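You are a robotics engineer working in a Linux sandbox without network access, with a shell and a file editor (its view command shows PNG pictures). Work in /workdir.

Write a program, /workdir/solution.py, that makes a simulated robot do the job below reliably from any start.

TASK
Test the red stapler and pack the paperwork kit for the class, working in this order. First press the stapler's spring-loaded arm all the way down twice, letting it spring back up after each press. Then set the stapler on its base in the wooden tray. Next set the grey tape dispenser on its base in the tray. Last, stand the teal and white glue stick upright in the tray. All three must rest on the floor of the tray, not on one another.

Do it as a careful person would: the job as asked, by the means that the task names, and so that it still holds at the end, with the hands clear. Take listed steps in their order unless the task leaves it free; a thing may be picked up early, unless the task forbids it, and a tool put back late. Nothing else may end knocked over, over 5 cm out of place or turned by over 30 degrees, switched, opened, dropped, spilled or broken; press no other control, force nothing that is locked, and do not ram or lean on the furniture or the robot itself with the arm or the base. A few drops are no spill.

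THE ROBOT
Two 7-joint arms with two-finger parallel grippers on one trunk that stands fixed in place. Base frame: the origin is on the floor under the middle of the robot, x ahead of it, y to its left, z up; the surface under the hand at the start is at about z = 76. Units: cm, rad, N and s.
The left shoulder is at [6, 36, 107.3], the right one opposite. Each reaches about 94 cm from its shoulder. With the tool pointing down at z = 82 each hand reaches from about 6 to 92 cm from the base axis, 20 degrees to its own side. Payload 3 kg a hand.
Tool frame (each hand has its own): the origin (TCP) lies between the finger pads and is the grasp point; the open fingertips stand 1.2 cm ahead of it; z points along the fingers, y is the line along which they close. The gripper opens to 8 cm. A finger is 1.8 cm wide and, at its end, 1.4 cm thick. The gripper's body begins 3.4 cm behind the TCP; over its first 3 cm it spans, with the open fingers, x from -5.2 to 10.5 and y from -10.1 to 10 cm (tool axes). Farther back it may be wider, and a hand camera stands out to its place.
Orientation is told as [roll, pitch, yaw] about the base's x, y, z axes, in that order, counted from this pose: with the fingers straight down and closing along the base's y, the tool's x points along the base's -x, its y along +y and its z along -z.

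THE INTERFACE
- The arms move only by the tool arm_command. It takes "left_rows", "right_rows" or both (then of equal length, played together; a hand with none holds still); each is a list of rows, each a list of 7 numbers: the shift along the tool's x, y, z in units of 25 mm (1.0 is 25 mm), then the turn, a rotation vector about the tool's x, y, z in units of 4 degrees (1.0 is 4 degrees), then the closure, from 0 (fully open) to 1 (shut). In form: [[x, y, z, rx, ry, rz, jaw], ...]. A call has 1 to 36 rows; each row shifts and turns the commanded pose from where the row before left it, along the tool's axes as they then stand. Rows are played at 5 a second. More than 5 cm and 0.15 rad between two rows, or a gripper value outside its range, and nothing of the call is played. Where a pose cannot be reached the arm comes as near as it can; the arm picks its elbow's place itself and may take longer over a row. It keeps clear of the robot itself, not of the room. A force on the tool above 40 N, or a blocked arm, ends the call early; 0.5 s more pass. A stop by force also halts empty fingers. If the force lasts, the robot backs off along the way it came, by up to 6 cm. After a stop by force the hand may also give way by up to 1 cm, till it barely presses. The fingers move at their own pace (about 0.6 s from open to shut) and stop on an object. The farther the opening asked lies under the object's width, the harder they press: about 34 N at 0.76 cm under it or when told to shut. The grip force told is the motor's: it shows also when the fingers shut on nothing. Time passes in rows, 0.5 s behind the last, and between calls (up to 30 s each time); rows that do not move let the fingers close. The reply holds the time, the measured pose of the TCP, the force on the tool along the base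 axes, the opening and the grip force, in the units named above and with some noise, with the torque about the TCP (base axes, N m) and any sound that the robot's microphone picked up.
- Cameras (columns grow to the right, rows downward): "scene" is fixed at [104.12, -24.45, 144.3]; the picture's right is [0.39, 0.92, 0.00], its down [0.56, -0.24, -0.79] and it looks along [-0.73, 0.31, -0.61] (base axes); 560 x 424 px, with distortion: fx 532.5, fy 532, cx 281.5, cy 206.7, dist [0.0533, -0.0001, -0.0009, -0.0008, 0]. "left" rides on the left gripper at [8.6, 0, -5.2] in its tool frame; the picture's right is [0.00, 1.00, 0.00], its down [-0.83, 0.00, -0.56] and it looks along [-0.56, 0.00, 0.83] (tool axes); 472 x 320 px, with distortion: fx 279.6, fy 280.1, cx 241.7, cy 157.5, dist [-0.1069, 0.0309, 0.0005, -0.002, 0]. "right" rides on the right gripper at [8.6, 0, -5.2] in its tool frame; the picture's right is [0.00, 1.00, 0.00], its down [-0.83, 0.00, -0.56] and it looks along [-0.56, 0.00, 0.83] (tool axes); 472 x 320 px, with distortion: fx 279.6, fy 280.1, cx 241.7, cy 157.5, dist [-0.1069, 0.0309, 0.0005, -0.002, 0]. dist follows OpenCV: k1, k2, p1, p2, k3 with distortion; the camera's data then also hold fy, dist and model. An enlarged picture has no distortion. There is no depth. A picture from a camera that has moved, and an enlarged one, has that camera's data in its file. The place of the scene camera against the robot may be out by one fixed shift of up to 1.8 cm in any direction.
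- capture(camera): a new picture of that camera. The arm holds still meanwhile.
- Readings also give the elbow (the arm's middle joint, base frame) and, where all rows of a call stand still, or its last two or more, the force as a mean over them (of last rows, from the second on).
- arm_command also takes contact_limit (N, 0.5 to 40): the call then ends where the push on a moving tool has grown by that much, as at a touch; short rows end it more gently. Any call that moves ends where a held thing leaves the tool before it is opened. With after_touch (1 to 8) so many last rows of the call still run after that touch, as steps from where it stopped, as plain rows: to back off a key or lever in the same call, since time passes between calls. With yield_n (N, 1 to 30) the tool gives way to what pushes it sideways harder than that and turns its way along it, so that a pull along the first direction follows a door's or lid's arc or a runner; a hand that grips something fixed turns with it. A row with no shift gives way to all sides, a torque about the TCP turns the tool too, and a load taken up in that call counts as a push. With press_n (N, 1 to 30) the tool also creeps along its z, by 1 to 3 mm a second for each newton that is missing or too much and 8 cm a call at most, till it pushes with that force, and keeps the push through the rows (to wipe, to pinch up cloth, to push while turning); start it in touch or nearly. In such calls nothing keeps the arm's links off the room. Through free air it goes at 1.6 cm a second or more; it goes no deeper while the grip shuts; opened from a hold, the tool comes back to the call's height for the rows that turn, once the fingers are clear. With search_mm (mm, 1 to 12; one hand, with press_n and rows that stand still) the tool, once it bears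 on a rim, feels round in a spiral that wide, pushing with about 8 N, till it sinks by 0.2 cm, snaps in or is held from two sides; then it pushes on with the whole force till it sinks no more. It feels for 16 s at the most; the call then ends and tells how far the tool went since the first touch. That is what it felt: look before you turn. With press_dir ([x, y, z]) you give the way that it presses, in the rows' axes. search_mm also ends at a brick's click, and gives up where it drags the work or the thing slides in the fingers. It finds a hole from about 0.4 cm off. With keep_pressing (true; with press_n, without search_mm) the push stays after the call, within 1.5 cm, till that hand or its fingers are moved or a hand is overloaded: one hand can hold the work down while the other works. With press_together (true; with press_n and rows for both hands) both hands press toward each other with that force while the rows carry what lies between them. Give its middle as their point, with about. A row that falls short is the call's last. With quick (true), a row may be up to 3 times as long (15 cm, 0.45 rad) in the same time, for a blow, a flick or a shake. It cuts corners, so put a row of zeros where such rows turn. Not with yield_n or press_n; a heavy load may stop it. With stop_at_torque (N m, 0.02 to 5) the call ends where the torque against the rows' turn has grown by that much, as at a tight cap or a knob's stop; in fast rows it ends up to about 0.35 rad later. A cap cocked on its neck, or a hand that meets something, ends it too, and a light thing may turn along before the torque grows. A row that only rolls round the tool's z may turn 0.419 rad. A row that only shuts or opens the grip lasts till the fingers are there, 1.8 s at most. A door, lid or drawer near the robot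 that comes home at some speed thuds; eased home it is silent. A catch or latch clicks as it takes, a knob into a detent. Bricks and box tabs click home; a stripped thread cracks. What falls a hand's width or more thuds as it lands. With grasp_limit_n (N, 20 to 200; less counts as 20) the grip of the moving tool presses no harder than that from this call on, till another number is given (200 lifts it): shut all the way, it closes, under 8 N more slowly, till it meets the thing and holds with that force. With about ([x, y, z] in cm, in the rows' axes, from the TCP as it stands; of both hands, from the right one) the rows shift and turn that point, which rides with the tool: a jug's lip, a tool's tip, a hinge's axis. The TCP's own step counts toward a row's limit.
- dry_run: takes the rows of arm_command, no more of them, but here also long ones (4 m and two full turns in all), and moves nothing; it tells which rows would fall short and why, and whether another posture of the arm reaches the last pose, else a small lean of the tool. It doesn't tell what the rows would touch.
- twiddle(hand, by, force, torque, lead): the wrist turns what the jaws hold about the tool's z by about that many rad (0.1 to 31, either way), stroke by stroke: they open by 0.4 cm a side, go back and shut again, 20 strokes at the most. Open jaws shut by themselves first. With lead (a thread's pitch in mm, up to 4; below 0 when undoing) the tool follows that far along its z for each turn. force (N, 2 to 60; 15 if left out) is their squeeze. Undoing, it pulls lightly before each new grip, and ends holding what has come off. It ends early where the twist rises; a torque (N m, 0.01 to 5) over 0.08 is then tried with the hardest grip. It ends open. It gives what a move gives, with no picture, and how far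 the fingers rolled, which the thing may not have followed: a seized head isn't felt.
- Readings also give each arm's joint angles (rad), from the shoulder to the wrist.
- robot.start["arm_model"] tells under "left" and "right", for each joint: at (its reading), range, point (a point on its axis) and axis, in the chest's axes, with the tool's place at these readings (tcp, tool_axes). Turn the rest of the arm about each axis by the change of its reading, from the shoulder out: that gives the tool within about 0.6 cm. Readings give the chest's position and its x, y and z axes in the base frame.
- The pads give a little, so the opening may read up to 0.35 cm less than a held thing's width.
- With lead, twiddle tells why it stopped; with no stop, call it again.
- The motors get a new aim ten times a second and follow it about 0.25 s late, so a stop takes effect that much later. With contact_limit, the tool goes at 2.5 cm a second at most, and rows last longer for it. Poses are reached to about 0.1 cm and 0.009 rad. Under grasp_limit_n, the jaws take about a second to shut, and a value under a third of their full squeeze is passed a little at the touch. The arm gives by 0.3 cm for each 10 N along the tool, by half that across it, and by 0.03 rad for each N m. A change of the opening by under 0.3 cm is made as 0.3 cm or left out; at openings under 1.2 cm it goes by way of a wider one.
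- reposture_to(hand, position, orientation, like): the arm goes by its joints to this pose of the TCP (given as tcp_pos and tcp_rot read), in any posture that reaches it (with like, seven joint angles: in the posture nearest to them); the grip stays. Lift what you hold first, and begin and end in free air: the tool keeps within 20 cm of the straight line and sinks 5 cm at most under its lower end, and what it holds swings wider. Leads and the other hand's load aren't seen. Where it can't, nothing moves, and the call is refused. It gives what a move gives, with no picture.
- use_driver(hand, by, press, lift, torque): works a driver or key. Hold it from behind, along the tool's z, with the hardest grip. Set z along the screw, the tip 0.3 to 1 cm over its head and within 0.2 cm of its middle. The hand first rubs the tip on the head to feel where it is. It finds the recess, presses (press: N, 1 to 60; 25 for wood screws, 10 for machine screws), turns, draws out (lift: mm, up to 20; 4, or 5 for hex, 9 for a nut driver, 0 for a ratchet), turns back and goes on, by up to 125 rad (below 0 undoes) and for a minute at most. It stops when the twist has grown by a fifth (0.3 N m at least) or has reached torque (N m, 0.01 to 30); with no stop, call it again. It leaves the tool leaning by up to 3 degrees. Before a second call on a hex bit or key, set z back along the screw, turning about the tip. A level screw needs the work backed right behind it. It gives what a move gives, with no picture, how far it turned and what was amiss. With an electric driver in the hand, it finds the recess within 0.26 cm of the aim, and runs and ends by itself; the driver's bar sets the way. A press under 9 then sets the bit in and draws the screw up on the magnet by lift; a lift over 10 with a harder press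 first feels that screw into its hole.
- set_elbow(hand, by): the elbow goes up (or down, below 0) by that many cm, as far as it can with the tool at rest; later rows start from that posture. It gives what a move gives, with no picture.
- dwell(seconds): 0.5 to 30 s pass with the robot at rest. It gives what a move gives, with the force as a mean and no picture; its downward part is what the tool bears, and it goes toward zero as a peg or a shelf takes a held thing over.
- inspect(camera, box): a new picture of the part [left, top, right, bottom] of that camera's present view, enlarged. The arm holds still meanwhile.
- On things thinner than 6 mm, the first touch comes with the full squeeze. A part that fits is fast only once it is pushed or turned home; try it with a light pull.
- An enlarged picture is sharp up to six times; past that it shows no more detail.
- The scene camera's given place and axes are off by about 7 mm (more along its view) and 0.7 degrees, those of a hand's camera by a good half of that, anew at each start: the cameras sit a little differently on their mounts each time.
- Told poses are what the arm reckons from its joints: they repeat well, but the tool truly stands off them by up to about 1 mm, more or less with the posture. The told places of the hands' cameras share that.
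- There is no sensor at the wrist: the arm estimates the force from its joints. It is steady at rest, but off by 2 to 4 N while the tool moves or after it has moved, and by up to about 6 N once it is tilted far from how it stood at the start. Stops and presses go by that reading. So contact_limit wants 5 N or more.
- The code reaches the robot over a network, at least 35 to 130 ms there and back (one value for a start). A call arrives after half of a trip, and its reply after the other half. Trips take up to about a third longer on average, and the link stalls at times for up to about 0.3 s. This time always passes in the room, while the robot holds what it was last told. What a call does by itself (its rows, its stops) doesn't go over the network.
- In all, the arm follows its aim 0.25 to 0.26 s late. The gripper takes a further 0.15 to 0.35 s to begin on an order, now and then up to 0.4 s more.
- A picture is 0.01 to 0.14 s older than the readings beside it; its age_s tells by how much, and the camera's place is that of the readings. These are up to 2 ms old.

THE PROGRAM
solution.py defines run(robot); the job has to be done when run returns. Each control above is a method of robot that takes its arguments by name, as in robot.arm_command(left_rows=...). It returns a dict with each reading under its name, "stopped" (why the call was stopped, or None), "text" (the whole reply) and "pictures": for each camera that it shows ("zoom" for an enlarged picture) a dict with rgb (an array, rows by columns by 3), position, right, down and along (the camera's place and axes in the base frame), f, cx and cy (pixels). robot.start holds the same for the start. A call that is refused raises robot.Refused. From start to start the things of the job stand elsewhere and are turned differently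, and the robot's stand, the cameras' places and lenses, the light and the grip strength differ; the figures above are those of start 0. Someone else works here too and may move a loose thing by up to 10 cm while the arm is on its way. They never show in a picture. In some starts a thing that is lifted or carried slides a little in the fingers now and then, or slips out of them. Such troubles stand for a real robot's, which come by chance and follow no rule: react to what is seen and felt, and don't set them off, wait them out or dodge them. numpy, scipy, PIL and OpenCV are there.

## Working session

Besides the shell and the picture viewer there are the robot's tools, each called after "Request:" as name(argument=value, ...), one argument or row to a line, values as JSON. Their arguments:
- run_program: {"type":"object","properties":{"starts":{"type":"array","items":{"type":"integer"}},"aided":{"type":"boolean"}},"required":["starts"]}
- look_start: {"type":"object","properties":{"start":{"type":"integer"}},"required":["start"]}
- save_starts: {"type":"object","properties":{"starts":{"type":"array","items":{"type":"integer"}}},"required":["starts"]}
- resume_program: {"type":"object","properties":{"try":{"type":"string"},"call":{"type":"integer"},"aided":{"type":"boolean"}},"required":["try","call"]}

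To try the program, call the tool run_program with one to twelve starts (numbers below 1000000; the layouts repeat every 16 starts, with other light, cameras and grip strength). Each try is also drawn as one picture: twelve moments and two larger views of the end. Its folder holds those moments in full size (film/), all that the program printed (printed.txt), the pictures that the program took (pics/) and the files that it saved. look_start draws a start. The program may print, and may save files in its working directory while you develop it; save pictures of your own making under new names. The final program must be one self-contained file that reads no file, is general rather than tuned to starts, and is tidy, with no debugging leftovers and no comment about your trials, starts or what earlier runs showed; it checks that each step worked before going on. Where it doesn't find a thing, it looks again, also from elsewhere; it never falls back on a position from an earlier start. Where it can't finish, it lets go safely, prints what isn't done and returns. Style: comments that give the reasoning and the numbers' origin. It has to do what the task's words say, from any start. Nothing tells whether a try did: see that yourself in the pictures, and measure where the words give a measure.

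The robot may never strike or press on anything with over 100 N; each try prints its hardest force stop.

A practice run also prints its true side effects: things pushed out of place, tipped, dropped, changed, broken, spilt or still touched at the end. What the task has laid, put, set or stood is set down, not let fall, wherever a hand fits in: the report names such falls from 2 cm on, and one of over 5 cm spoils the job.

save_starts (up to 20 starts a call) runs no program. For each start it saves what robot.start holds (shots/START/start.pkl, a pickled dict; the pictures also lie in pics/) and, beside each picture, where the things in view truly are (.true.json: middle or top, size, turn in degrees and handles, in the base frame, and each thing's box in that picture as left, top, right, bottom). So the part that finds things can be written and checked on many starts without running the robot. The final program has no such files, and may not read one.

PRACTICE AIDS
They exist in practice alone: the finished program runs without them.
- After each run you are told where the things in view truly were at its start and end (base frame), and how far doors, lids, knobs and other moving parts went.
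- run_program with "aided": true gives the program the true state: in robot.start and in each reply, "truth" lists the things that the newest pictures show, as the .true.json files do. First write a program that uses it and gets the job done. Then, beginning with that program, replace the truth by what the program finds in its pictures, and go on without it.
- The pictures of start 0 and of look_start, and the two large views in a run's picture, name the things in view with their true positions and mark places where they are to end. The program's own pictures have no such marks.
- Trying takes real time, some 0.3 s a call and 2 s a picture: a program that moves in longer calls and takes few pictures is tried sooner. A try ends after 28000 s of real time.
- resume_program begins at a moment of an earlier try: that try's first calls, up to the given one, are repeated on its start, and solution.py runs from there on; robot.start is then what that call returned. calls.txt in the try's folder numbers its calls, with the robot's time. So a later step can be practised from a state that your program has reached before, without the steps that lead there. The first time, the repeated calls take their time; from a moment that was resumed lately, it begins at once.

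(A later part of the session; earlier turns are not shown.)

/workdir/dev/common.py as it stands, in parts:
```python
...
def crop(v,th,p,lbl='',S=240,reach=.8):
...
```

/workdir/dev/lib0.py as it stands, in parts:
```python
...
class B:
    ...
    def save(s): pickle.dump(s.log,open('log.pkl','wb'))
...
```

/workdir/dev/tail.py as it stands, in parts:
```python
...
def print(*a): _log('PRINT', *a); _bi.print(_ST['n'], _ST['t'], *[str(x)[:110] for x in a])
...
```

Request:
run_program(
  starts=[248,249,250,251,252,253,254,255,256,257,258,259],
  aided=false,
)

```text
start 248: the program ran to its end; ended at 162 s after 113 calls; force stops 0; side effects: none; picture: runs/038_start248/film.png
truly, at the start (base frame, cm): stapler arm middle [50.9, 32.5, 80.1], turned to -0.0 degrees (shut 0.0, open 9.0); stapler middle [50.9, 32.4, 77.6], turned 77.0 degrees; tray top [59.0, 5.0, 76.6], turned 90.0 degrees; tape dispenser middle [53.6, -23.0, 79.6], turned 103.0 degrees; glue stick middle [82.8, 1.5, 80.8], turned -75.0 degrees; wooden project tray middle [59.0, 5.0, 77.4], turned 90.0 degrees; braided zip pull middle [77.4, -10.1, 76.4], turned 8.0 degrees; braided zip pull middle [77.4, -4.9, 76.4], turned -6.0 degrees; receipt pad middle [79.0, -30.0, 76.4], turned -90.0 degrees; flip lid middle [86.8, -4.9, 80.9], turned to -0.0 degrees (shut 0.0, open 140.0); flip lid middle [88.2, -4.8, 80.9], turned to -0.0 degrees (shut 0.0, open 140.0); pale pink bead box middle [86.8, -5.0, 78.4], turned -85.0 degrees
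truly, at the end (base frame, cm): stapler arm middle [63.9, 2.5, 80.7], turned to -0.0 degrees (shut 0.0, open 9.0); stapler middle [63.9, 2.4, 78.2], turned 90.0 degrees; tray top [59.0, 5.0, 76.6], turned 90.0 degrees; tape dispenser middle [55.2, 2.3, 80.2], turned 90.0 degrees; glue stick middle [61.1, 13.2, 81.4], turned -171.0 degrees
truly, parts that move: stapler arm turns from 0 (shut) to 9 (open) degrees: -0 at the start, -0 to 9 on the way, -0 at the end; flip lid turns from 0 (shut) to 140 (open) degrees: -0 at the start, -0 to -0 on the way, -0 at the end; flip lid turns from 0 (shut) to 140 (open) degrees: -0 at the start, -0 to -0 on the way, -0 at the end; flip lid turns from 0 (shut) to 140 (open) degrees: -0 at the start, -0 to -0 on the way, -0 at the end; flip lid turns from 0 (shut) to 140 (open) degrees: -0 at the start, -0 to -0 on the way, -0 at the end
Done: the stapler is tested and the kit is packed.

start 249: the program ran to its end; ended at 148 s after 112 calls; force stops 0; side effects: none; picture: runs/038_start249/film.png
truly, at the start (base frame, cm): stapler arm middle [54.6, 26.8, 80.1], turned to -0.0 degrees (shut 0.0, open 9.0); stapler middle [54.5, 26.9, 77.6], turned -66.0 degrees; tray top [59.6, 3.1, 76.6], turned -93.0 degrees; tape dispenser middle [55.2, -35.4, 79.6], turned -140.0 degrees; glue stick middle [69.0, 18.8, 80.8], turned 103.0 degrees; bead jar lid middle [74.0, 55.0, 84.4], turned -90.0 degrees; braided zip pull middle [77.4, -15.1, 76.4], turned 8.0 degrees; bead jar middle [74.0, 55.0, 80.4], turned -90.0 degrees; braided zip pull middle [77.4, -9.9, 76.4], turned -6.0 degrees; wooden project tray middle [59.6, 3.1, 77.4], turned -93.0 degrees; bead jar lid middle [74.0, 64.0, 84.4], turned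 -90.0 degrees; flip lid middle [86.8, -9.9, 80.9], turned to -0.0 degrees (shut 0.0, open 140.0); receipt pad middle [79.0, -35.0, 76.4], turned -90.0 degrees; flip lid middle [88.2, -9.8, 80.9], turned to -0.0 degrees (shut 0.0, open 140.0); pale pink bead box middle [86.8, -10.0, 78.4], turned -85.0 degrees; bead jar middle [74.0, 64.0, 80.4], turned -90.0 degrees
truly, at the end (base frame, cm): stapler arm middle [54.7, 0.4, 80.7], turned to -0.0 degrees (shut 0.0, open 9.0); stapler middle [54.7, 0.5, 78.2], turned -93.0 degrees; tray top [59.6, 3.1, 76.6], turned -93.0 degrees; tape dispenser middle [63.1, 0.3, 80.2], turned -92.0 degrees; glue stick middle [58.1, 11.5, 81.4], turned 101.0 degrees
truly, parts that move: stapler arm turns from 0 (shut) to 9 (open) degrees: -0 at the start, -0 to 9 on the way, -0 at the end; flip lid turns from 0 (shut) to 140 (open) degrees: -0 at the start, -0 to -0 on the way, -0 at the end; flip lid turns from 0 (shut) to 140 (open) degrees: -0 at the start, -0 to -0 on the way, -0 at the end; flip lid turns from 0 (shut) to 140 (open) degrees: -0 at the start, -0 to -0 on the way, -0 at the end; flip lid turns from 0 (shut) to 140 (open) degrees: -0 at the start, -0 to -0 on the way, -0 at the end
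Done: the stapler is tested and the kit is packed.

start 250: the program ran to its end; ended at 140 s after 112 calls; force stops 0; side effects: none; picture: runs/038_start250/film.png
truly, at the start (base frame, cm): stapler arm middle [46.0, 39.7, 80.1], turned to -0.0 degrees (shut 0.0, open 9.0); stapler middle [46.1, 39.7, 77.6], turned 173.0 degrees; tray top [53.4, 19.7, 76.6], turned 5.0 degrees; tape dispenser middle [54.1, -25.7, 79.6], turned 73.0 degrees; glue stick middle [67.0, 1.1, 80.8], turned 128.0 degrees; braided zip pull middle [72.4, -10.1, 76.4], turned 8.0 degrees; flip lid middle [81.8, -4.9, 80.9], turned to -0.0 degrees (shut 0.0, open 140.0); braided zip pull middle [72.4, -4.9, 76.4], turned -6.0 degrees; flip lid middle [83.2, -4.8, 80.9], turned to -0.0 degrees (shut 0.0, open 140.0); flip lid middle [84.5, -4.6, 80.9], turned to -0.0 degrees (shut 0.0, open 140.0); pale pink bead box middle [81.8, -5.0, 78.4], turned -85.0 degrees; flip lid middle [85.8, -4.7, 80.9], turned to -0.0 degrees (shut 0.0, open 140.0); wooden project tray middle [53.4, 19.7, 77.4], turned 5.0 degrees; silver bead box middle [83.2, -5.0, 78.4], turned -87.0 degrees; peach bead box middle [84.5, -4.8, 78.4], turned -85.0 degrees; pale pink bead box middle [85.9, -4.8, 78.4], turned -86.0 degrees
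truly, at the end (base frame, cm): stapler arm middle [50.5, 24.4, 80.7], turned to -0.0 degrees (shut 0.0, open 9.0); stapler middle [50.6, 24.4, 78.2], turned -175.0 degrees; tape dispenser middle [51.1, 15.8, 80.2], turned 5.0 degrees; glue stick middle [61.7, 18.4, 81.4], turned 161.0 degrees; bead jar lid middle [69.0, 60.0, 84.4], turned -90.0 degrees; bead jar middle [69.0, 60.0, 80.4], turned -90.0 degrees; wooden project tray middle [53.4, 19.7, 77.4], turned 5.0 degrees
truly, parts that move: stapler arm turns from 0 (shut) to 9 (open) degrees: -0 at the start, -0 to 9 on the way, -0 at the end; flip lid turns from 0 (shut) to 140 (open) degrees: -0 at the start, -0 to -0 on the way, -0 at the end; flip lid turns from 0 (shut) to 140 (open) degrees: -0 at the start, -0 to -0 on the way, -0 at the end; flip lid turns from 0 (shut) to 140 (open) degrees: -0 at the start, -0 to -0 on the way, -0 at the end; flip lid turns from 0 (shut) to 140 (open) degrees: -0 at the start, -0 to -0 on the way, -0 at the end; flip lid turns from 0 (shut) to 140 (open) degrees: -0 at the start, -0 to -0 on the way, -0 at the end
Done: the stapler is tested and the kit is packed.

start 251: the program ran to its end; ended at 160 s after 112 calls; force stops 0; side effects: none; picture: runs/038_start251/film.png
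truly, at the start (base frame, cm): stapler arm middle [67.8, 38.8, 80.1], turned to -0.0 degrees (shut 0.0, open 9.0); stapler middle [67.8, 38.9, 77.6], turned -98.0 degrees; tray top [56.0, 6.4, 76.6], turned 62.0 degrees; tape dispenser middle [50.5, -22.6, 79.6], turned 59.0 degrees; glue stick middle [75.1, 4.6, 80.8], turned -172.0 degrees; wooden project tray middle [56.0, 6.4, 77.4], turned 62.0 degrees; braided zip pull middle [77.4, -10.1, 76.4], turned 8.0 degrees; braided zip pull middle [77.4, -4.9, 76.4], turned -6.0 degrees; flip lid middle [86.8, -4.9, 80.9], turned to -0.0 degrees (shut 0.0, open 140.0); bead jar lid middle [74.0, 60.0, 84.4], turned -90.0 degrees; flip lid middle [88.2, -4.8, 80.9], turned to -0.0 degrees (shut 0.0, open 140.0)
truly, at the end (base frame, cm): stapler arm middle [50.5, 6.2, 80.7], turned to -0.0 degrees (shut 0.0, open 9.0); stapler middle [50.6, 6.4, 78.2], turned -118.0 degrees; tray top [56.0, 6.4, 76.6], turned 62.0 degrees; tape dispenser middle [58.2, 2.6, 80.2], turned 63.0 degrees; glue stick middle [63.4, 11.6, 81.4], turned 158.0 degrees; bead jar lid middle [74.0, 60.0, 84.4], turned -90.0 degrees; bead jar lid middle [74.0, 69.0, 84.4], turned -90.0 degrees; bead jar middle [74.0, 60.0, 80.4], turned -90.0 degrees; bead jar middle [74.0, 69.0, 80.4], turned -90.0 degrees
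truly, parts that move: stapler arm turns from 0 (shut) to 9 (open) degrees: -0 at the start, -0 to 9 on the way, -0 at the end; flip lid turns from 0 (shut) to 140 (open) degrees: -0 at the start, -0 to -0 on the way, -0 at the end; flip lid turns from 0 (shut) to 140 (open) degrees: -0 at the start, -0 to -0 on the way, -0 at the end; flip lid turns from 0 (shut) to 140 (open) degrees: -0 at the start, -0 to -0 on the way, -0 at the end; flip lid turns from 0 (shut) to 140 (open) degrees: -0 at the start, -0 to -0 on the way, -0 at the end; flip lid turns from 0 (shut) to 140 (open) degrees: -0 at the start, -0 to -0 on the way, -0 at the end
Done: the stapler is tested and the kit is packed.

start 252: the program ran to its end; ended at 179 s after 143 calls; force stops 0; side effects: none; picture: runs/038_start252/film.png
truly, at the start (base frame, cm): stapler arm middle [55.4, 24.3, 80.1], turned to -0.0 degrees (shut 0.0, open 9.0); stapler middle [55.3, 24.3, 77.6], turned -6.0 degrees; tray top [50.9, 4.3, 76.6], turned -97.0 degrees; tape dispenser middle [57.4, -31.8, 79.6], turned 179.0 degrees; glue stick middle [70.7, 13.0, 80.8], turned 62.0 degrees; wooden project tray middle [50.9, 4.3, 77.4], turned -97.0 degrees; braided zip pull middle [72.4, -10.1, 76.4], turned 8.0 degrees; braided zip pull middle [72.4, -4.9, 76.4], turned -6.0 degrees; receipt pad middle [74.0, -30.0, 76.4], turned -90.0 degrees; bead jar lid middle [69.0, 60.0, 84.4], turned -90.0 degrees; flip lid middle [81.8, -4.9, 80.9], turned to -0.0 degrees (shut 0.0, open 140.0); flip lid middle [83.2, -4.8, 80.9], turned to -0.0 degrees (shut 0.0, open 140.0); pale pink bead box middle [81.8, -5.0, 78.4], turned -85.0 degrees; flip lid middle [84.5, -4.6, 80.9], turned to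 -0.0 degrees (shut 0.0, open 140.0); silver bead box middle [83.2, -5.0, 78.4], turned -87.0 degrees; bead jar middle [69.0, 60.0, 80.4], turned -90.0 degrees
truly, at the end (base frame, cm): stapler arm middle [45.9, 2.0, 80.7], turned to -0.0 degrees (shut 0.0, open 9.0); stapler middle [45.9, 2.1, 78.2], turned -97.0 degrees; tray top [50.9, 4.3, 76.6], turned -97.0 degrees; tape dispenser middle [54.3, 1.4, 80.2], turned 83.0 degrees; glue stick middle [48.0, 13.1, 81.4], turned 54.0 degrees
truly, parts that move: stapler arm turns from 0 (shut) to 9 (open) degrees: -0 at the start, -0 to 9 on the way, -0 at the end; flip lid turns from 0 (shut) to 140 (open) degrees: -0 at the start, -0 to -0 on the way, -0 at the end; flip lid turns from 0 (shut) to 140 (open) degrees: -0 at the start, -0 to -0 on the way, -0 at the end; flip lid turns from 0 (shut) to 140 (open) degrees: -0 at the start, -0 to -0 on the way, -0 at the end; flip lid turns from 0 (shut) to 140 (open) degrees: -0 at the start, -0 to -0 on the way, -0 at the end; flip lid turns from 0 (shut) to 140 (open) degrees: -0 at the start, -0 to -0 on the way, -0 at the end
Setback: the tape dispenser is not where it was
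Done: the stapler is tested and the kit is packed.

start 253: the program ran to its end; ended at 145 s after 108 calls; force stops 0; side effects: none; picture: runs/038_start253/film.png
truly, at the start (base frame, cm): stapler arm middle [55.0, 31.0, 80.1], turned to -0.0 degrees (shut 0.0, open 9.0); stapler middle [54.9, 31.0, 77.6], turned -13.0 degrees; tray top [53.2, 12.0, 76.6], turned 9.0 degrees; tape dispenser middle [60.7, -17.1, 79.6], turned -174.0 degrees; glue stick middle [81.3, -2.2, 80.8], turned -29.0 degrees; bead jar lid middle [74.0, 55.0, 84.4], turned -90.0 degrees; braided zip pull middle [77.4, -9.9, 76.4], turned -6.0 degrees; wooden project tray middle [53.2, 12.0, 77.4], turned 9.0 degrees; braided zip pull middle [77.4, -15.1, 76.4], turned 8.0 degrees; bead jar middle [74.0, 55.0, 80.4], turned -90.0 degrees; bead jar lid middle [74.0, 64.0, 84.4], turned -90.0 degrees; flip lid middle [86.8, -9.9, 80.9], turned to -0.0 degrees (shut 0.0, open 140.0); bead jar middle [74.0, 64.0, 80.4], turned -90.0 degrees; flip lid middle [88.2, -9.8, 80.9], turned to -0.0 degrees (shut 0.0, open 140.0); pale pink bead box middle [86.8, -10.0, 78.4], turned -85.0 degrees; pattern handout middle [87.8, 35.4, 76.0], its own corners [[74.1, 47.3, 76.0], [72.0, 26.4, 76.0], [101.6, 23.6, 76.5], [103.6, 44.5, 76.0]], 100% lying open
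truly, at the end (base frame, cm): stapler arm middle [49.9, 16.3, 80.7], turned to -0.0 degrees (shut 0.0, open 9.0); stapler middle [49.8, 16.2, 78.2], turned 9.0 degrees; tray top [53.2, 12.0, 76.6], turned 9.0 degrees; tape dispenser middle [51.4, 7.8, 80.2], turned -172.0 degrees; glue stick middle [62.1, 9.1, 81.4], turned -46.0 degrees; bead jar lid middle [74.0, 55.0, 84.4], turned -90.0 degrees; bead jar lid middle [74.0, 64.0, 84.4], turned -90.0 degrees; bead jar middle [74.0, 55.0, 80.4], turned -90.0 degrees; bead jar middle [74.0, 64.0, 80.4], turned -90.0 degrees
truly, parts that move: stapler arm turns from 0 (shut) to 9 (open) degrees: -0 at the start, -0 to 9 on the way, -0 at the end; flip lid turns from 0 (shut) to 140 (open) degrees: -0 at the start, -0 to -0 on the way, -0 at the end; flip lid turns from 0 (shut) to 140 (open) degrees: -0 at the start, -0 to -0 on the way, -0 at the end; flip lid turns from 0 (shut) to 140 (open) degrees: -0 at the start, -0 to -0 on the way, -0 at the end; flip lid turns from 0 (shut) to 140 (open) degrees: -0 at the start, -0 to -0 on the way, -0 at the end
Done: the stapler is tested and the kit is packed.

start 254: the program ran to its end; ended at 188 s after 154 calls; force stops 0; side effects: none; picture: runs/038_start254/film.png
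truly, at the start (base frame, cm): stapler arm middle [49.5, 30.7, 80.1], turned to -0.0 degrees (shut 0.0, open 9.0); stapler middle [49.6, 30.7, 77.6], turned 162.0 degrees; tray top [53.7, 7.2, 76.6], turned -177.0 degrees; tape dispenser middle [62.6, -28.4, 79.6], turned -94.0 degrees; glue stick middle [84.5, 3.9, 80.8], turned -142.0 degrees; wooden project tray middle [53.7, 7.2, 77.4], turned -177.0 degrees; braided zip pull middle [77.4, -15.1, 76.4], turned 8.0 degrees; braided zip pull middle [77.4, -9.9, 76.4], turned -6.0 degrees; flip lid middle [86.8, -9.9, 80.9], turned to -0.0 degrees (shut 0.0, open 140.0); flip lid middle [88.2, -9.8, 80.9], turned to -0.0 degrees (shut 0.0, open 140.0); flip lid middle [89.5, -9.6, 80.9], turned to -0.0 degrees (shut 0.0, open 140.0); pale pink bead box middle [86.8, -10.0, 78.4], turned -85.0 degrees; bead jar lid middle [74.0, 55.0, 84.4], turned -90.0 degrees; receipt pad middle [79.0, -35.0, 76.4], turned -90.0 degrees; flip lid middle [90.8, -9.7, 80.9], turned to -0.0 degrees (shut 0.0, open 140.0); silver bead box middle [88.2, -10.0, 78.4], turned -87.0 degrees
truly, at the end (base frame, cm): stapler arm middle [56.3, 12.3, 80.7], turned to -0.0 degrees (shut 0.0, open 9.0); stapler middle [56.5, 12.3, 78.2], turned -178.0 degrees; tray top [53.7, 7.2, 76.6], turned -177.0 degrees; tape dispenser middle [56.9, 3.6, 80.2], turned -178.0 degrees; glue stick middle [45.4, 11.0, 81.4], turned -110.0 degrees
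truly, parts that move: stapler arm turns from 0 (shut) to 9 (open) degrees: -0 at the start, -0 to 9 on the way, -0 at the end; flip lid turns from 0 (shut) to 140 (open) degrees: -0 at the start, -0 to -0 on the way, -0 at the end; flip lid turns from 0 (shut) to 140 (open) degrees: -0 at the start, -0 to -0 on the way, -0 at the end; flip lid turns from 0 (shut) to 140 (open) degrees: -0 at the start, -0 to -0 on the way, -0 at the end; flip lid turns from 0 (shut) to 140 (open) degrees: -0 at the start, -0 to -0 on the way, -0 at the end
Setback: the tape dispenser is not where it was
Done: the stapler is tested and the kit is packed.

start 255: the program ran to its end; ended at 290 s after 244 calls; force stops 0; side effects: none; picture: runs/038_start255/film.png
truly, at the start (base frame, cm): stapler arm middle [58.8, 25.9, 80.1], turned to -0.0 degrees (shut 0.0, open 9.0); stapler middle [58.7, 25.9, 77.6], turned 6.0 degrees; tray top [58.8, 2.5, 76.6], turned -105.0 degrees; tape dispenser middle [51.2, -29.8, 79.6], turned 59.0 degrees; glue stick middle [65.2, -19.5, 80.8], turned 11.0 degrees; braided zip pull middle [77.4, -20.1, 76.4], turned 8.0 degrees; braided zip pull middle [77.4, -14.9, 76.4], turned -6.0 degrees; receipt pad middle [79.0, -40.0, 76.4], turned -90.0 degrees; wooden project tray middle [58.8, 2.5, 77.4], turned -105.0 degrees; flip lid middle [86.8, -14.9, 80.9], turned to -0.0 degrees (shut 0.0, open 140.0); bead jar lid middle [74.0, 50.0, 84.4], turned -90.0 degrees; flip lid middle [88.2, -14.8, 80.9], turned to -0.0 degrees (shut 0.0, open 140.0); pale pink bead box middle [86.8, -15.0, 78.4], turned -85.0 degrees; flip lid middle [89.5, -14.6, 80.9], turned to -0.0 degrees (shut 0.0, open 140.0)
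truly, at the end (base frame, cm): stapler arm middle [54.7, 6.1, 80.7], turned to -0.0 degrees (shut 0.0, open 9.0); stapler middle [54.7, 6.3, 78.2], turned -104.0 degrees; tray top [58.8, 2.5, 76.6], turned -104.0 degrees; tape dispenser middle [63.1, 4.2, 80.2], turned 76.0 degrees; glue stick middle [52.9, -4.6, 81.4], turned -2.0 degrees; bead jar lid middle [74.0, 50.0, 84.4], turned -90.0 degrees; bead jar lid middle [74.0, 59.0, 84.4], turned -90.0 degrees; bead jar middle [74.0, 50.0, 80.4], turned -90.0 degrees; bead jar middle [74.0, 59.0, 80.4], turned -90.0 degrees; bead dish middle [76.5, 70.0, 77.9], turned 0.0 degrees
truly, parts that move: stapler arm turns from 0 (shut) to 9 (open) degrees: -0 at the start, -0 to 9 on the way, -0 at the end; flip lid turns from 0 (shut) to 140 (open) degrees: -0 at the start, -0 to -0 on the way, -0 at the end; flip lid turns from 0 (shut) to 140 (open) degrees: -0 at the start, -0 to -0 on the way, -0 at the end; flip lid turns from 0 (shut) to 140 (open) degrees: -0 at the start, -0 to -0 on the way, -0 at the end; flip lid turns from 0 (shut) to 140 (open) degrees: -0 at the start, -0 to -0 on the way, -0 at the end; flip lid turns from 0 (shut) to 140 (open) degrees: -0 at the start, -0 to -0 on the way, -0 at the end
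Setback: stopped in row 5 (left hand): the held thing left the tool; the commanded pose is now the measured one
Setback: the stapler is not where it was
Setback: stopped in row 1 (left hand): the held thing left the tool; the commanded pose is now the measured one
Setback: stopped in row 5 (right hand): the held thing left the tool; the commanded pose is now the measured one
Done: the stapler is tested and the kit is packed.

start 256: the program ran to its end; ended at 148 s after 111 calls; force stops 0; side effects: none; picture: runs/038_start256/film.png
truly, at the start (base frame, cm): stapler arm middle [54.6, 26.8, 80.1], turned to -0.0 degrees (shut 0.0, open 9.0); stapler middle [54.6, 26.7, 77.6], turned 110.0 degrees; tray top [48.2, 5.0, 76.6], turned -86.0 degrees; tape dispenser middle [45.8, -25.1, 79.6], turned -133.0 degrees; glue stick middle [67.1, 12.2, 80.8], turned -77.0 degrees; braided zip pull middle [72.4, -10.1, 76.4], turned 8.0 degrees; braided zip pull middle [72.4, -4.9, 76.4], turned -6.0 degrees; wooden project tray middle [48.2, 5.0, 77.4], turned -86.0 degrees; flip lid middle [81.8, -4.9, 80.9], turned to -0.0 degrees (shut 0.0, open 140.0); flip lid middle [83.2, -4.8, 80.9], turned to -0.0 degrees (shut 0.0, open 140.0); receipt pad middle [74.0, -30.0, 76.4], turned -90.0 degrees; flip lid middle [84.5, -4.6, 80.9], turned to -0.0 degrees (shut 0.0, open 140.0); pale pink bead box middle [81.8, -5.0, 78.4], turned -85.0 degrees; flip lid middle [85.8, -4.7, 80.9], turned to -0.0 degrees (shut 0.0, open 140.0); silver bead box middle [83.2, -5.0, 78.4], turned -87.0 degrees; peach bead box middle [84.5, -4.8, 78.4], turned -85.0 degrees
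truly, at the end (base frame, cm): stapler arm middle [53.2, 2.7, 80.7], turned to -0.0 degrees (shut 0.0, open 9.0); stapler middle [53.2, 2.5, 78.2], turned 94.0 degrees; tray top [48.2, 5.0, 76.6], turned -86.0 degrees; tape dispenser middle [44.6, 2.1, 80.2], turned -86.0 degrees; glue stick middle [49.7, 13.4, 81.4], turned -74.0 degrees
truly, parts that move: stapler arm turns from 0 (shut) to 9 (open) degrees: -0 at the start, -0 to 9 on the way, -0 at the end; flip lid turns from 0 (shut) to 140 (open) degrees: -0 at the start, -0 to -0 on the way, -0 at the end; flip lid turns from 0 (shut) to 140 (open) degrees: -0 at the start, -0 to -0 on the way, -0 at the end; flip lid turns from 0 (shut) to 140 (open) degrees: -0 at the start, -0 to -0 on the way, -0 at the end; flip lid turns from 0 (shut) to 140 (open) degrees: -0 at the start, -0 to -0 on the way, -0 at the end; flip lid turns from 0 (shut) to 140 (open) degrees: -0 at the start, -0 to -0 on the way, -0 at the end
Done: the stapler is tested and the kit is packed.

start 257: the program ran to its end; ended at 154 s after 113 calls; force stops 0; side effects: none; picture: runs/038_start257/film.png
truly, at the start (base frame, cm): stapler arm middle [54.5, 25.1, 80.1], turned to -0.0 degrees (shut 0.0, open 9.0); stapler middle [54.5, 25.2, 77.6], turned -109.0 degrees; tray top [57.7, -4.2, 76.6], turned 118.0 degrees; tape dispenser middle [50.5, -31.4, 79.6], turned -91.0 degrees; glue stick middle [63.6, 15.3, 80.8], turned -61.0 degrees; bead jar lid middle [74.0, 50.0, 84.4], turned -90.0 degrees; braided zip pull middle [77.4, -20.1, 76.4], turned 8.0 degrees; braided zip pull middle [77.4, -14.9, 76.4], turned -6.0 degrees; wooden project tray middle [57.7, -4.2, 77.4], turned 118.0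 degrees; bead jar middle [74.0, 50.0, 80.4], turned -90.0 degrees; flip lid middle [86.8, -14.9, 80.9], turned to -0.0 degrees (shut 0.0, open 140.0); receipt pad middle [79.0, -40.0, 76.4], turned -90.0 degrees; bead jar lid middle [74.0, 59.0, 84.4], turned -90.0 degrees; flip lid middle [88.2, -14.8, 80.9], turned to -0.0 degrees (shut 0.0, open 140.0); pale pink bead box middle [86.8, -15.0, 78.4], turned -85.0 degrees; flip lid middle [89.5, -14.6, 80.9], turned to -0.0 degrees (shut 0.0, open 140.0)
truly, at the end (base frame, cm): stapler arm middle [63.3, -4.4, 80.7], turned to -0.0 degrees (shut 0.0, open 9.0); stapler middle [63.3, -4.3, 78.2], turned -61.0 degrees; tray top [57.7, -4.2, 76.6], turned 118.0 degrees; tape dispenser middle [55.5, -8.3, 80.2], turned -62.0 degrees; glue stick middle [53.9, 3.2, 81.4], turned -66.0 degrees
truly, parts that move: stapler arm turns from 0 (shut) to 9 (open) degrees: -0 at the start, -0 to 9 on the way, -0 at the end; flip lid turns from 0 (shut) to 140 (open) degrees: -0 at the start, -0 to -0 on the way, -0 at the end; flip lid turns from 0 (shut) to 140 (open) degrees: -0 at the start, -0 to -0 on the way, -0 at the end; flip lid turns from 0 (shut) to 140 (open) degrees: -0 at the start, -0 to -0 on the way, -0 at the end; flip lid turns from 0 (shut) to 140 (open) degrees: -0 at the start, -0 to -0 on the way, -0 at the end; flip lid turns from 0 (shut) to 140 (open) degrees: -0 at the start, -0 to -0 on the way, -0 at the end
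Done: the stapler is tested and the kit is packed.

start 258: the program ran to its end; ended at 154 s after 116 calls; force stops 0; side effects: none; picture: runs/038_start258/film.png
truly, at the start (base frame, cm): stapler arm middle [61.4, 29.0, 80.1], turned to -0.0 degrees (shut 0.0, open 9.0); stapler middle [61.5, 29.1, 77.6], turned -130.0 degrees; tray top [54.4, -1.3, 76.6], turned 59.0 degrees; tape dispenser middle [60.4, -25.9, 79.6], turned -111.0 degrees; glue stick middle [87.7, 10.5, 80.8], turned -179.0 degrees; receipt pad middle [79.0, -30.0, 76.4], turned -90.0 degrees; braided zip pull middle [77.4, -10.1, 76.4], turned 8.0 degrees; wooden project tray middle [54.4, -1.3, 77.4], turned 59.0 degrees; braided zip pull middle [77.4, -4.9, 76.4], turned -6.0 degrees; flip lid middle [86.8, -4.9, 80.9], turned to -0.0 degrees (shut 0.0, open 140.0); flip lid middle [88.2, -4.8, 80.9], turned to -0.0 degrees (shut 0.0, open 140.0); pale pink bead box middle [86.8, -5.0, 78.4], turned -85.0 degrees; flip lid middle [89.5, -4.6, 80.9], turned to -0.0 degrees (shut 0.0, open 140.0); silver bead box middle [88.2, -5.0, 78.4], turned -87.0 degrees; flip lid middle [90.8, -4.7, 80.9], turned to -0.0 degrees (shut 0.0, open 140.0); peach bead box middle [89.5, -4.8, 78.4], turned -85.0 degrees
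truly, at the end (base frame, cm): stapler arm middle [48.9, -1.3, 80.7], turned to -0.0 degrees (shut 0.0, open 9.0); stapler middle [48.9, -1.2, 78.2], turned -121.0 degrees; tray top [54.4, -1.3, 76.6], turned 59.0 degrees; tape dispenser middle [56.4, -5.5, 80.2], turned -122.0 degrees; glue stick middle [55.3, 7.4, 81.4], turned 90.0 degrees
truly, parts that move: stapler arm turns from 0 (shut) to 9 (open) degrees: -0 at the start, -0 to 9 on the way, -0 at the end; flip lid turns from 0 (shut) to 140 (open) degrees: -0 at the start, -0 to -0 on the way, -0 at the end; flip lid turns from 0 (shut) to 140 (open) degrees: -0 at the start, -0 to -0 on the way, -0 at the end; flip lid turns from 0 (shut) to 140 (open) degrees: -0 at the start, -0 to -0 on the way, -0 at the end; flip lid turns from 0 (shut) to 140 (open) degrees: -0 at the start, -0 to -0 on the way, -0 at the end; purple lighter key slides from 0 (shut) to 5 (open) mm: -0 at the start, -0 to -0 on the way, -0 at the end; flip lid turns from 0 (shut) to 140 (open) degrees: -0 at the start, -0 to -0 on the way, -0 at the end
Done: the stapler is tested and the kit is packed.

start 259: the program ran to its end; ended at 182 s after 140 calls; force stops 0; side effects: none; picture: runs/038_start259/film.png
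truly, at the start (base frame, cm): stapler arm middle [48.9, 12.5, 80.1], turned to -0.0 degrees (shut 0.0, open 9.0); stapler middle [49.0, 12.6, 77.6], turned -114.0 degrees; tray top [50.9, -6.7, 76.6], turned -176.0 degrees; tape dispenser middle [52.5, -29.6, 79.6], turned -68.0 degrees; glue stick middle [66.8, 10.0, 80.8], turned 154.0 degrees; braided zip pull middle [72.4, -15.1, 76.4], turned 8.0 degrees; receipt pad middle [74.0, -35.0, 76.4], turned -90.0 degrees; braided zip pull middle [72.4, -9.9, 76.4], turned -6.0 degrees; wooden project tray middle [50.9, -6.7, 77.4], turned -176.0 degrees; flip lid middle [81.8, -9.9, 80.9], turned to -0.0 degrees (shut 0.0, open 140.0); flip lid middle [83.2, -9.8, 80.9], turned to -0.0 degrees (shut 0.0, open 140.0); bead jar lid middle [69.0, 55.0, 84.4], turned -90.0 degrees; pale pink bead box middle [81.8, -10.0, 78.4], turned -85.0 degrees; flip lid middle [84.5, -9.6, 80.9], turned to -0.0 degrees (shut 0.0, open 140.0); pattern handout middle [84.5, 22.7, 76.0], its own corners [[68.8, 31.9, 76.0], [70.6, 11.0, 76.3], [100.2, 13.4, 76.0], [98.4, 34.3, 76.0]], 100% lying open; silver bead box middle [83.2, -10.0, 78.4], turned -87.0 degrees
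truly, at the end (base frame, cm): stapler arm middle [47.9, -2.2, 80.7], turned to -0.0 degrees (shut 0.0, open 9.0); stapler middle [48.0, -2.2, 78.2], turned -176.0 degrees; tray top [50.9, -6.7, 76.6], turned -176.0 degrees; tape dispenser middle [48.8, -10.6, 80.2], turned -176.0 degrees; glue stick middle [58.9, -4.2, 81.4], turned 160.0 degrees
truly, parts that move: stapler arm turns from 0 (shut) to 9 (open) degrees: -0 at the start, -0 to 9 on the way, -0 at the end; flip lid turns from 0 (shut) to 140 (open) degrees: -0 at the start, -0 to -0 on the way, -0 at the end; flip lid turns from 0 (shut) to 140 (open) degrees: -0 at the start, -0 to -0 on the way, -0 at the end; flip lid turns from 0 (shut) to 140 (open) degrees: -0 at the start, -0 to -0 on the way, -0 at the end; flip lid turns from 0 (shut) to 140 (open) degrees: -0 at the start, -0 to -0 on the way, -0 at the end; flip lid turns from 0 (shut) to 140 (open) degrees: -0 at the start, -0 to -0 on the way, -0 at the end
Setback: the tape dispenser is not where it was
Done: the stapler is tested and the kit is packed.
```

```bash
cd /workdir && cat > /tmp/chk38.py <<'E'
import numpy as np, math, glob
from PIL import Image, ImageDraw
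D={248:((59.0,5.0,90),(63.9,2.4,78.2,90),(55.2,2.3,80.2,90),(61.1,13.2,81.4)),
249:((59.6,3.1,-93),(54.7,.5,78.2,-93),(63.1,.3,80.2,-92),(58.1,11.5,81.4)),
250:((53.4,19.7,5),(50.6,24.4,78.2,-175),(51.1,15.8,80.2,5),(61.7,18.4,81.4)),
251:((56,6.4,62),(50.6,6.4,78.2,-118),(58.2,2.6,80.2,63),(63.4,11.6,81.4)),
252:((50.9,4.3,-97),(45.9,2.1,78.2,-97),(54.3,1.4,80.2,83),(48,13.1,81.4)),
253:((53.2,12,9),(49.8,16.2,78.2,9),(51.4,7.8,80.2,-172),(62.1,9.1,81.4)),
254:((53.7,7.2,-177),(56.5,12.3,78.2,-178),(56.9,3.6,80.2,-178),(45.4,11,81.4)),
255:((58.8,2.5,-104),(54.7,6.3,78.2,-104),(63.1,4.2,80.2,76),(52.9,-4.6,81.4)),
256:((48.2,5,-86),(53.2,2.5,78.2,94),(44.6,2.1,80.2,-86),(49.7,13.4,81.4)),
257:((57.7,-4.2,118),(63.3,-4.3,78.2,-61),(55.5,-8.3,80.2,-62),(53.9,3.2,81.4)),
258:((54.4,-1.3,59),(48.9,-1.2,78.2,-121),(56.4,-5.5,80.2,-122),(55.3,7.4,81.4)),
259:((50.9,-6.7,-176),(48,-2.2,78.2,-176),(48.8,-10.6,80.2,-176),(58.9,-4.2,81.4))}
def R(d):
    a=math.radians(d);return np.array([[math.cos(a),-math.sin(a)],[math.sin(a),math.cos(a)]])
for s,(t,a,b,g) in D.items():
    out=[]
    for o,(l,w) in ((a,(15,3.8)),(b,(15,5.8)),(g+(t[2],),(2.4,2.4))):
        c=np.array([[x*l/2,y*w/2] for x in(-1,1) for y in(-1,1)])@R(o[3]).T+o[:2]
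        q=(c-t[:2])@R(t[2]); out.append(round(float((np.array([11.4,7.9])-abs(q)).min()),1))
    print(s,'gap to walls',out,'z',a[2],b[2],g[2])
print(sorted(glob.glob('runs/038_start248/film/*')))
E
python3 /tmp/chk38.py
```

```text
248 gap to walls [1.1, 1.2, 2.0] z 78.2 80.2 81.4
249 gap to walls [1.0, 1.2, 1.9] z 78.2 80.2 81.4
250 gap to walls [1.1, 1.3, 2.0] z 78.2 80.2 81.4
251 gap to walls [1.2, 1.1, 2.1] z 78.2 80.2 81.4
252 gap to walls [1.1, 1.3, 1.8] z 78.2 80.2 81.4
253 gap to walls [1.2, 1.0, 1.9] z 78.2 80.2 81.4
254 gap to walls [0.8, 0.8, 2.1] z 78.2 80.2 81.4
255 gap to walls [1.1, 1.2, 1.9] z 78.2 80.2 81.4
256 gap to walls [1.1, 1.2, 1.9] z 78.2 80.2 81.4
257 gap to walls [1.0, 1.1, 1.9] z 78.2 80.2 81.4
258 gap to walls [1.2, 1.0, 2.3] z 78.2 80.2 81.4
259 gap to walls [1.3, 1.3, 2.0] z 78.2 80.2 81.4
['runs/038_start248/film/00_0s.png', 'runs/038_start248/film/01_12s.png', 'runs/038_start248/film/02_29s.png', 'runs/038_start248/film/03_43s.png', 'runs/038_start248/film/04_55s.png', 'runs/038_start248/film/05_69s.png', 'runs/038_start248/film/06_91s.png', 'runs/038_start248/film/07_103s.png', 'runs/038_start248/film/08_118s.png', 'runs/038_start248/film/09_134s.png', 'runs/038_start248/film/10_149s.png', 'runs/038_start248/film/11_162s.png']
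```

View /workdir/runs/038_start255/film.png

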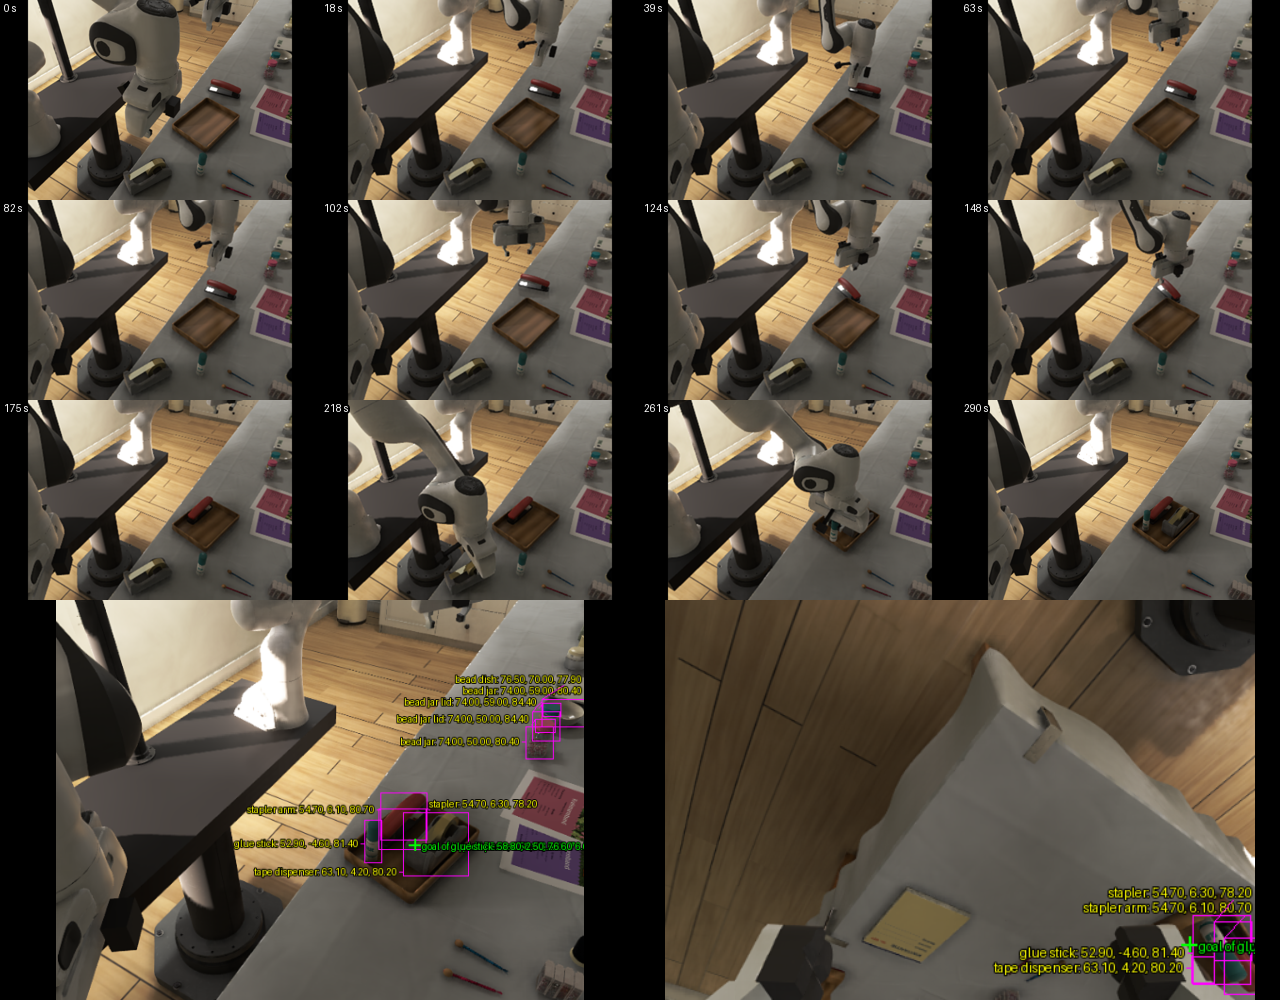

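```bash
cd /workdir && python3 - <<'E'
import glob
from PIL import Image, ImageDraw
ims=[]
for s in range(248,260):
    f=sorted(glob.glob(f'runs/038_start{s}/film/*'))[-1]
    im=Image.open(f).convert('RGB'); w,h=im.size
    im=im.crop((int(w*.3),int(h*.25),w,int(h*.98))).resize((400,316))
    ImageDraw.Draw(im).text((4,4),str(s),fill=(255,255,0)); ims.append(im)
M=Image.new('RGB',(1600,948))
for i,im in enumerate(ims): M.paste(im,(400*(i%4),316*(i//4)))
M.save('/tmp/ends38.png')
E
cmp solution.py old/clean_v3.py && echo unchanged; grep -h Setback runs/03[568]_start*/printed.txt | sed -E 's/stopped in row . \((left|right) hand\): //' | sort | uniq -c; echo slips:; grep -l "left the tool" runs/03[568]_start*/printed.txt; echo moved:; grep -l "not where" runs/03[568]_start*/printed.txt
```

```text
unchanged
      9 Setback: the held thing left the tool; the commanded pose is now the measured one
      4 Setback: the stapler is not where it was
      5 Setback: the tape dispenser is not where it was
      1 Setback: the tape dispenser met something on its way down
slips:
runs/035_start234/printed.txt
runs/036_start236/printed.txt
runs/036_start245/printed.txt
runs/036_start247/printed.txt
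runs/038_start255/printed.txt
moved:
runs/035_start232/printed.txt
runs/035_start233/printed.txt
runs/035_start235/printed.txt
runs/036_start240/printed.txt
runs/036_start241/printed.txt
runs/038_start252/printed.txt
runs/038_start254/printed.txt
runs/038_start255/printed.txt
runs/038_start259/printed.txt
```

View /tmp/ends38.png

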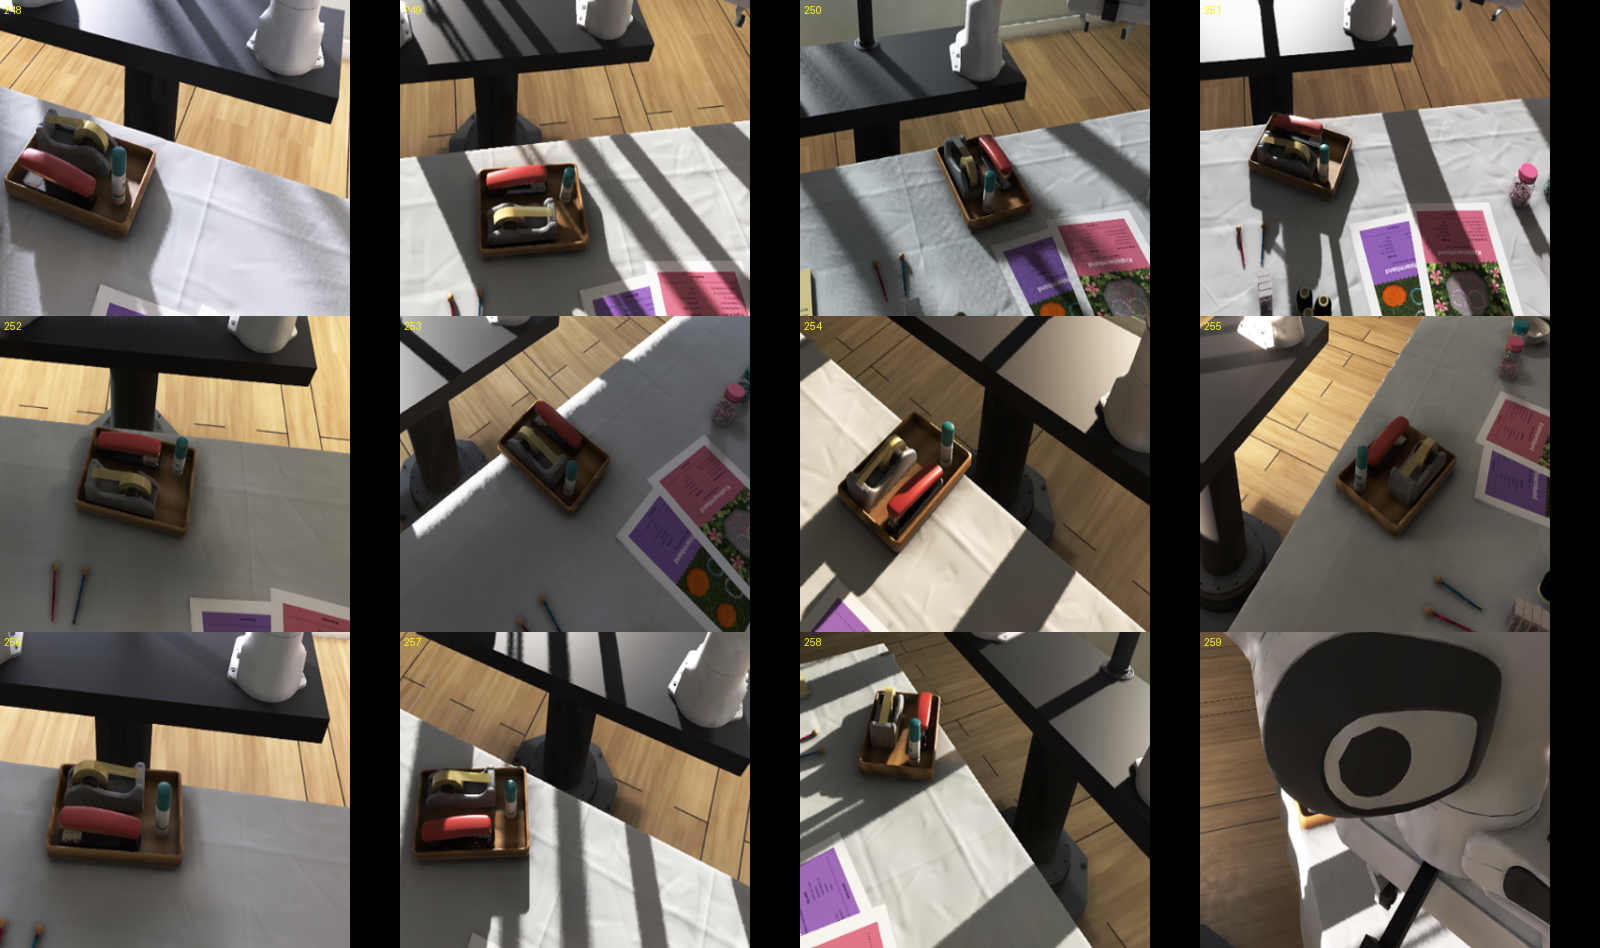

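```bash
cd /workdir && python3 - <<'E'
import glob
from PIL import Image
fs=sorted(glob.glob('runs/038_start259/pics/*.png'))
fs=[f for f in fs if 'scene' not in f][-3:]
print(fs)
M=Image.new('RGB',(472*3,320))
for i,f in enumerate(fs): M.paste(Image.open(f).convert('RGB').resize((472,320)),(472*i,0))
M.save('/tmp/end259.png')
E
```

```text
['runs/038_start259/pics/157_right.png', 'runs/038_start259/pics/160_right.png', 'runs/038_start259/pics/163_right.png']
```

View /tmp/end259.png

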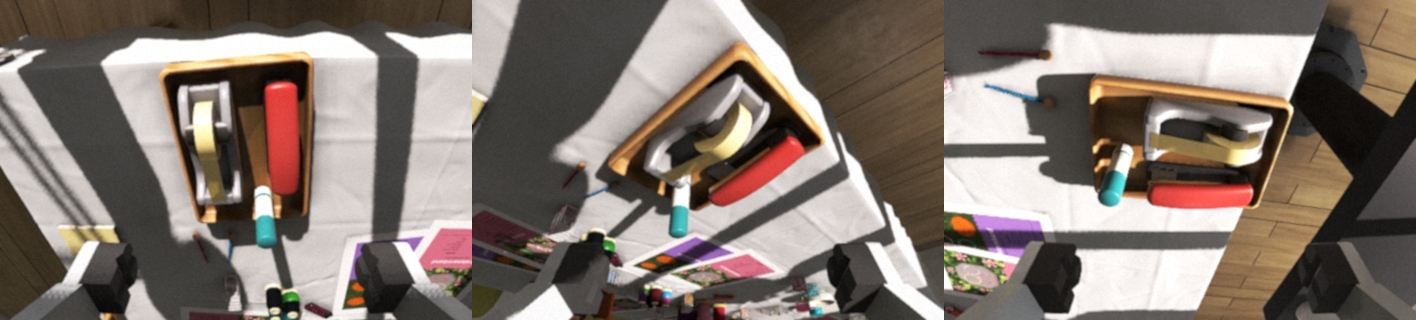

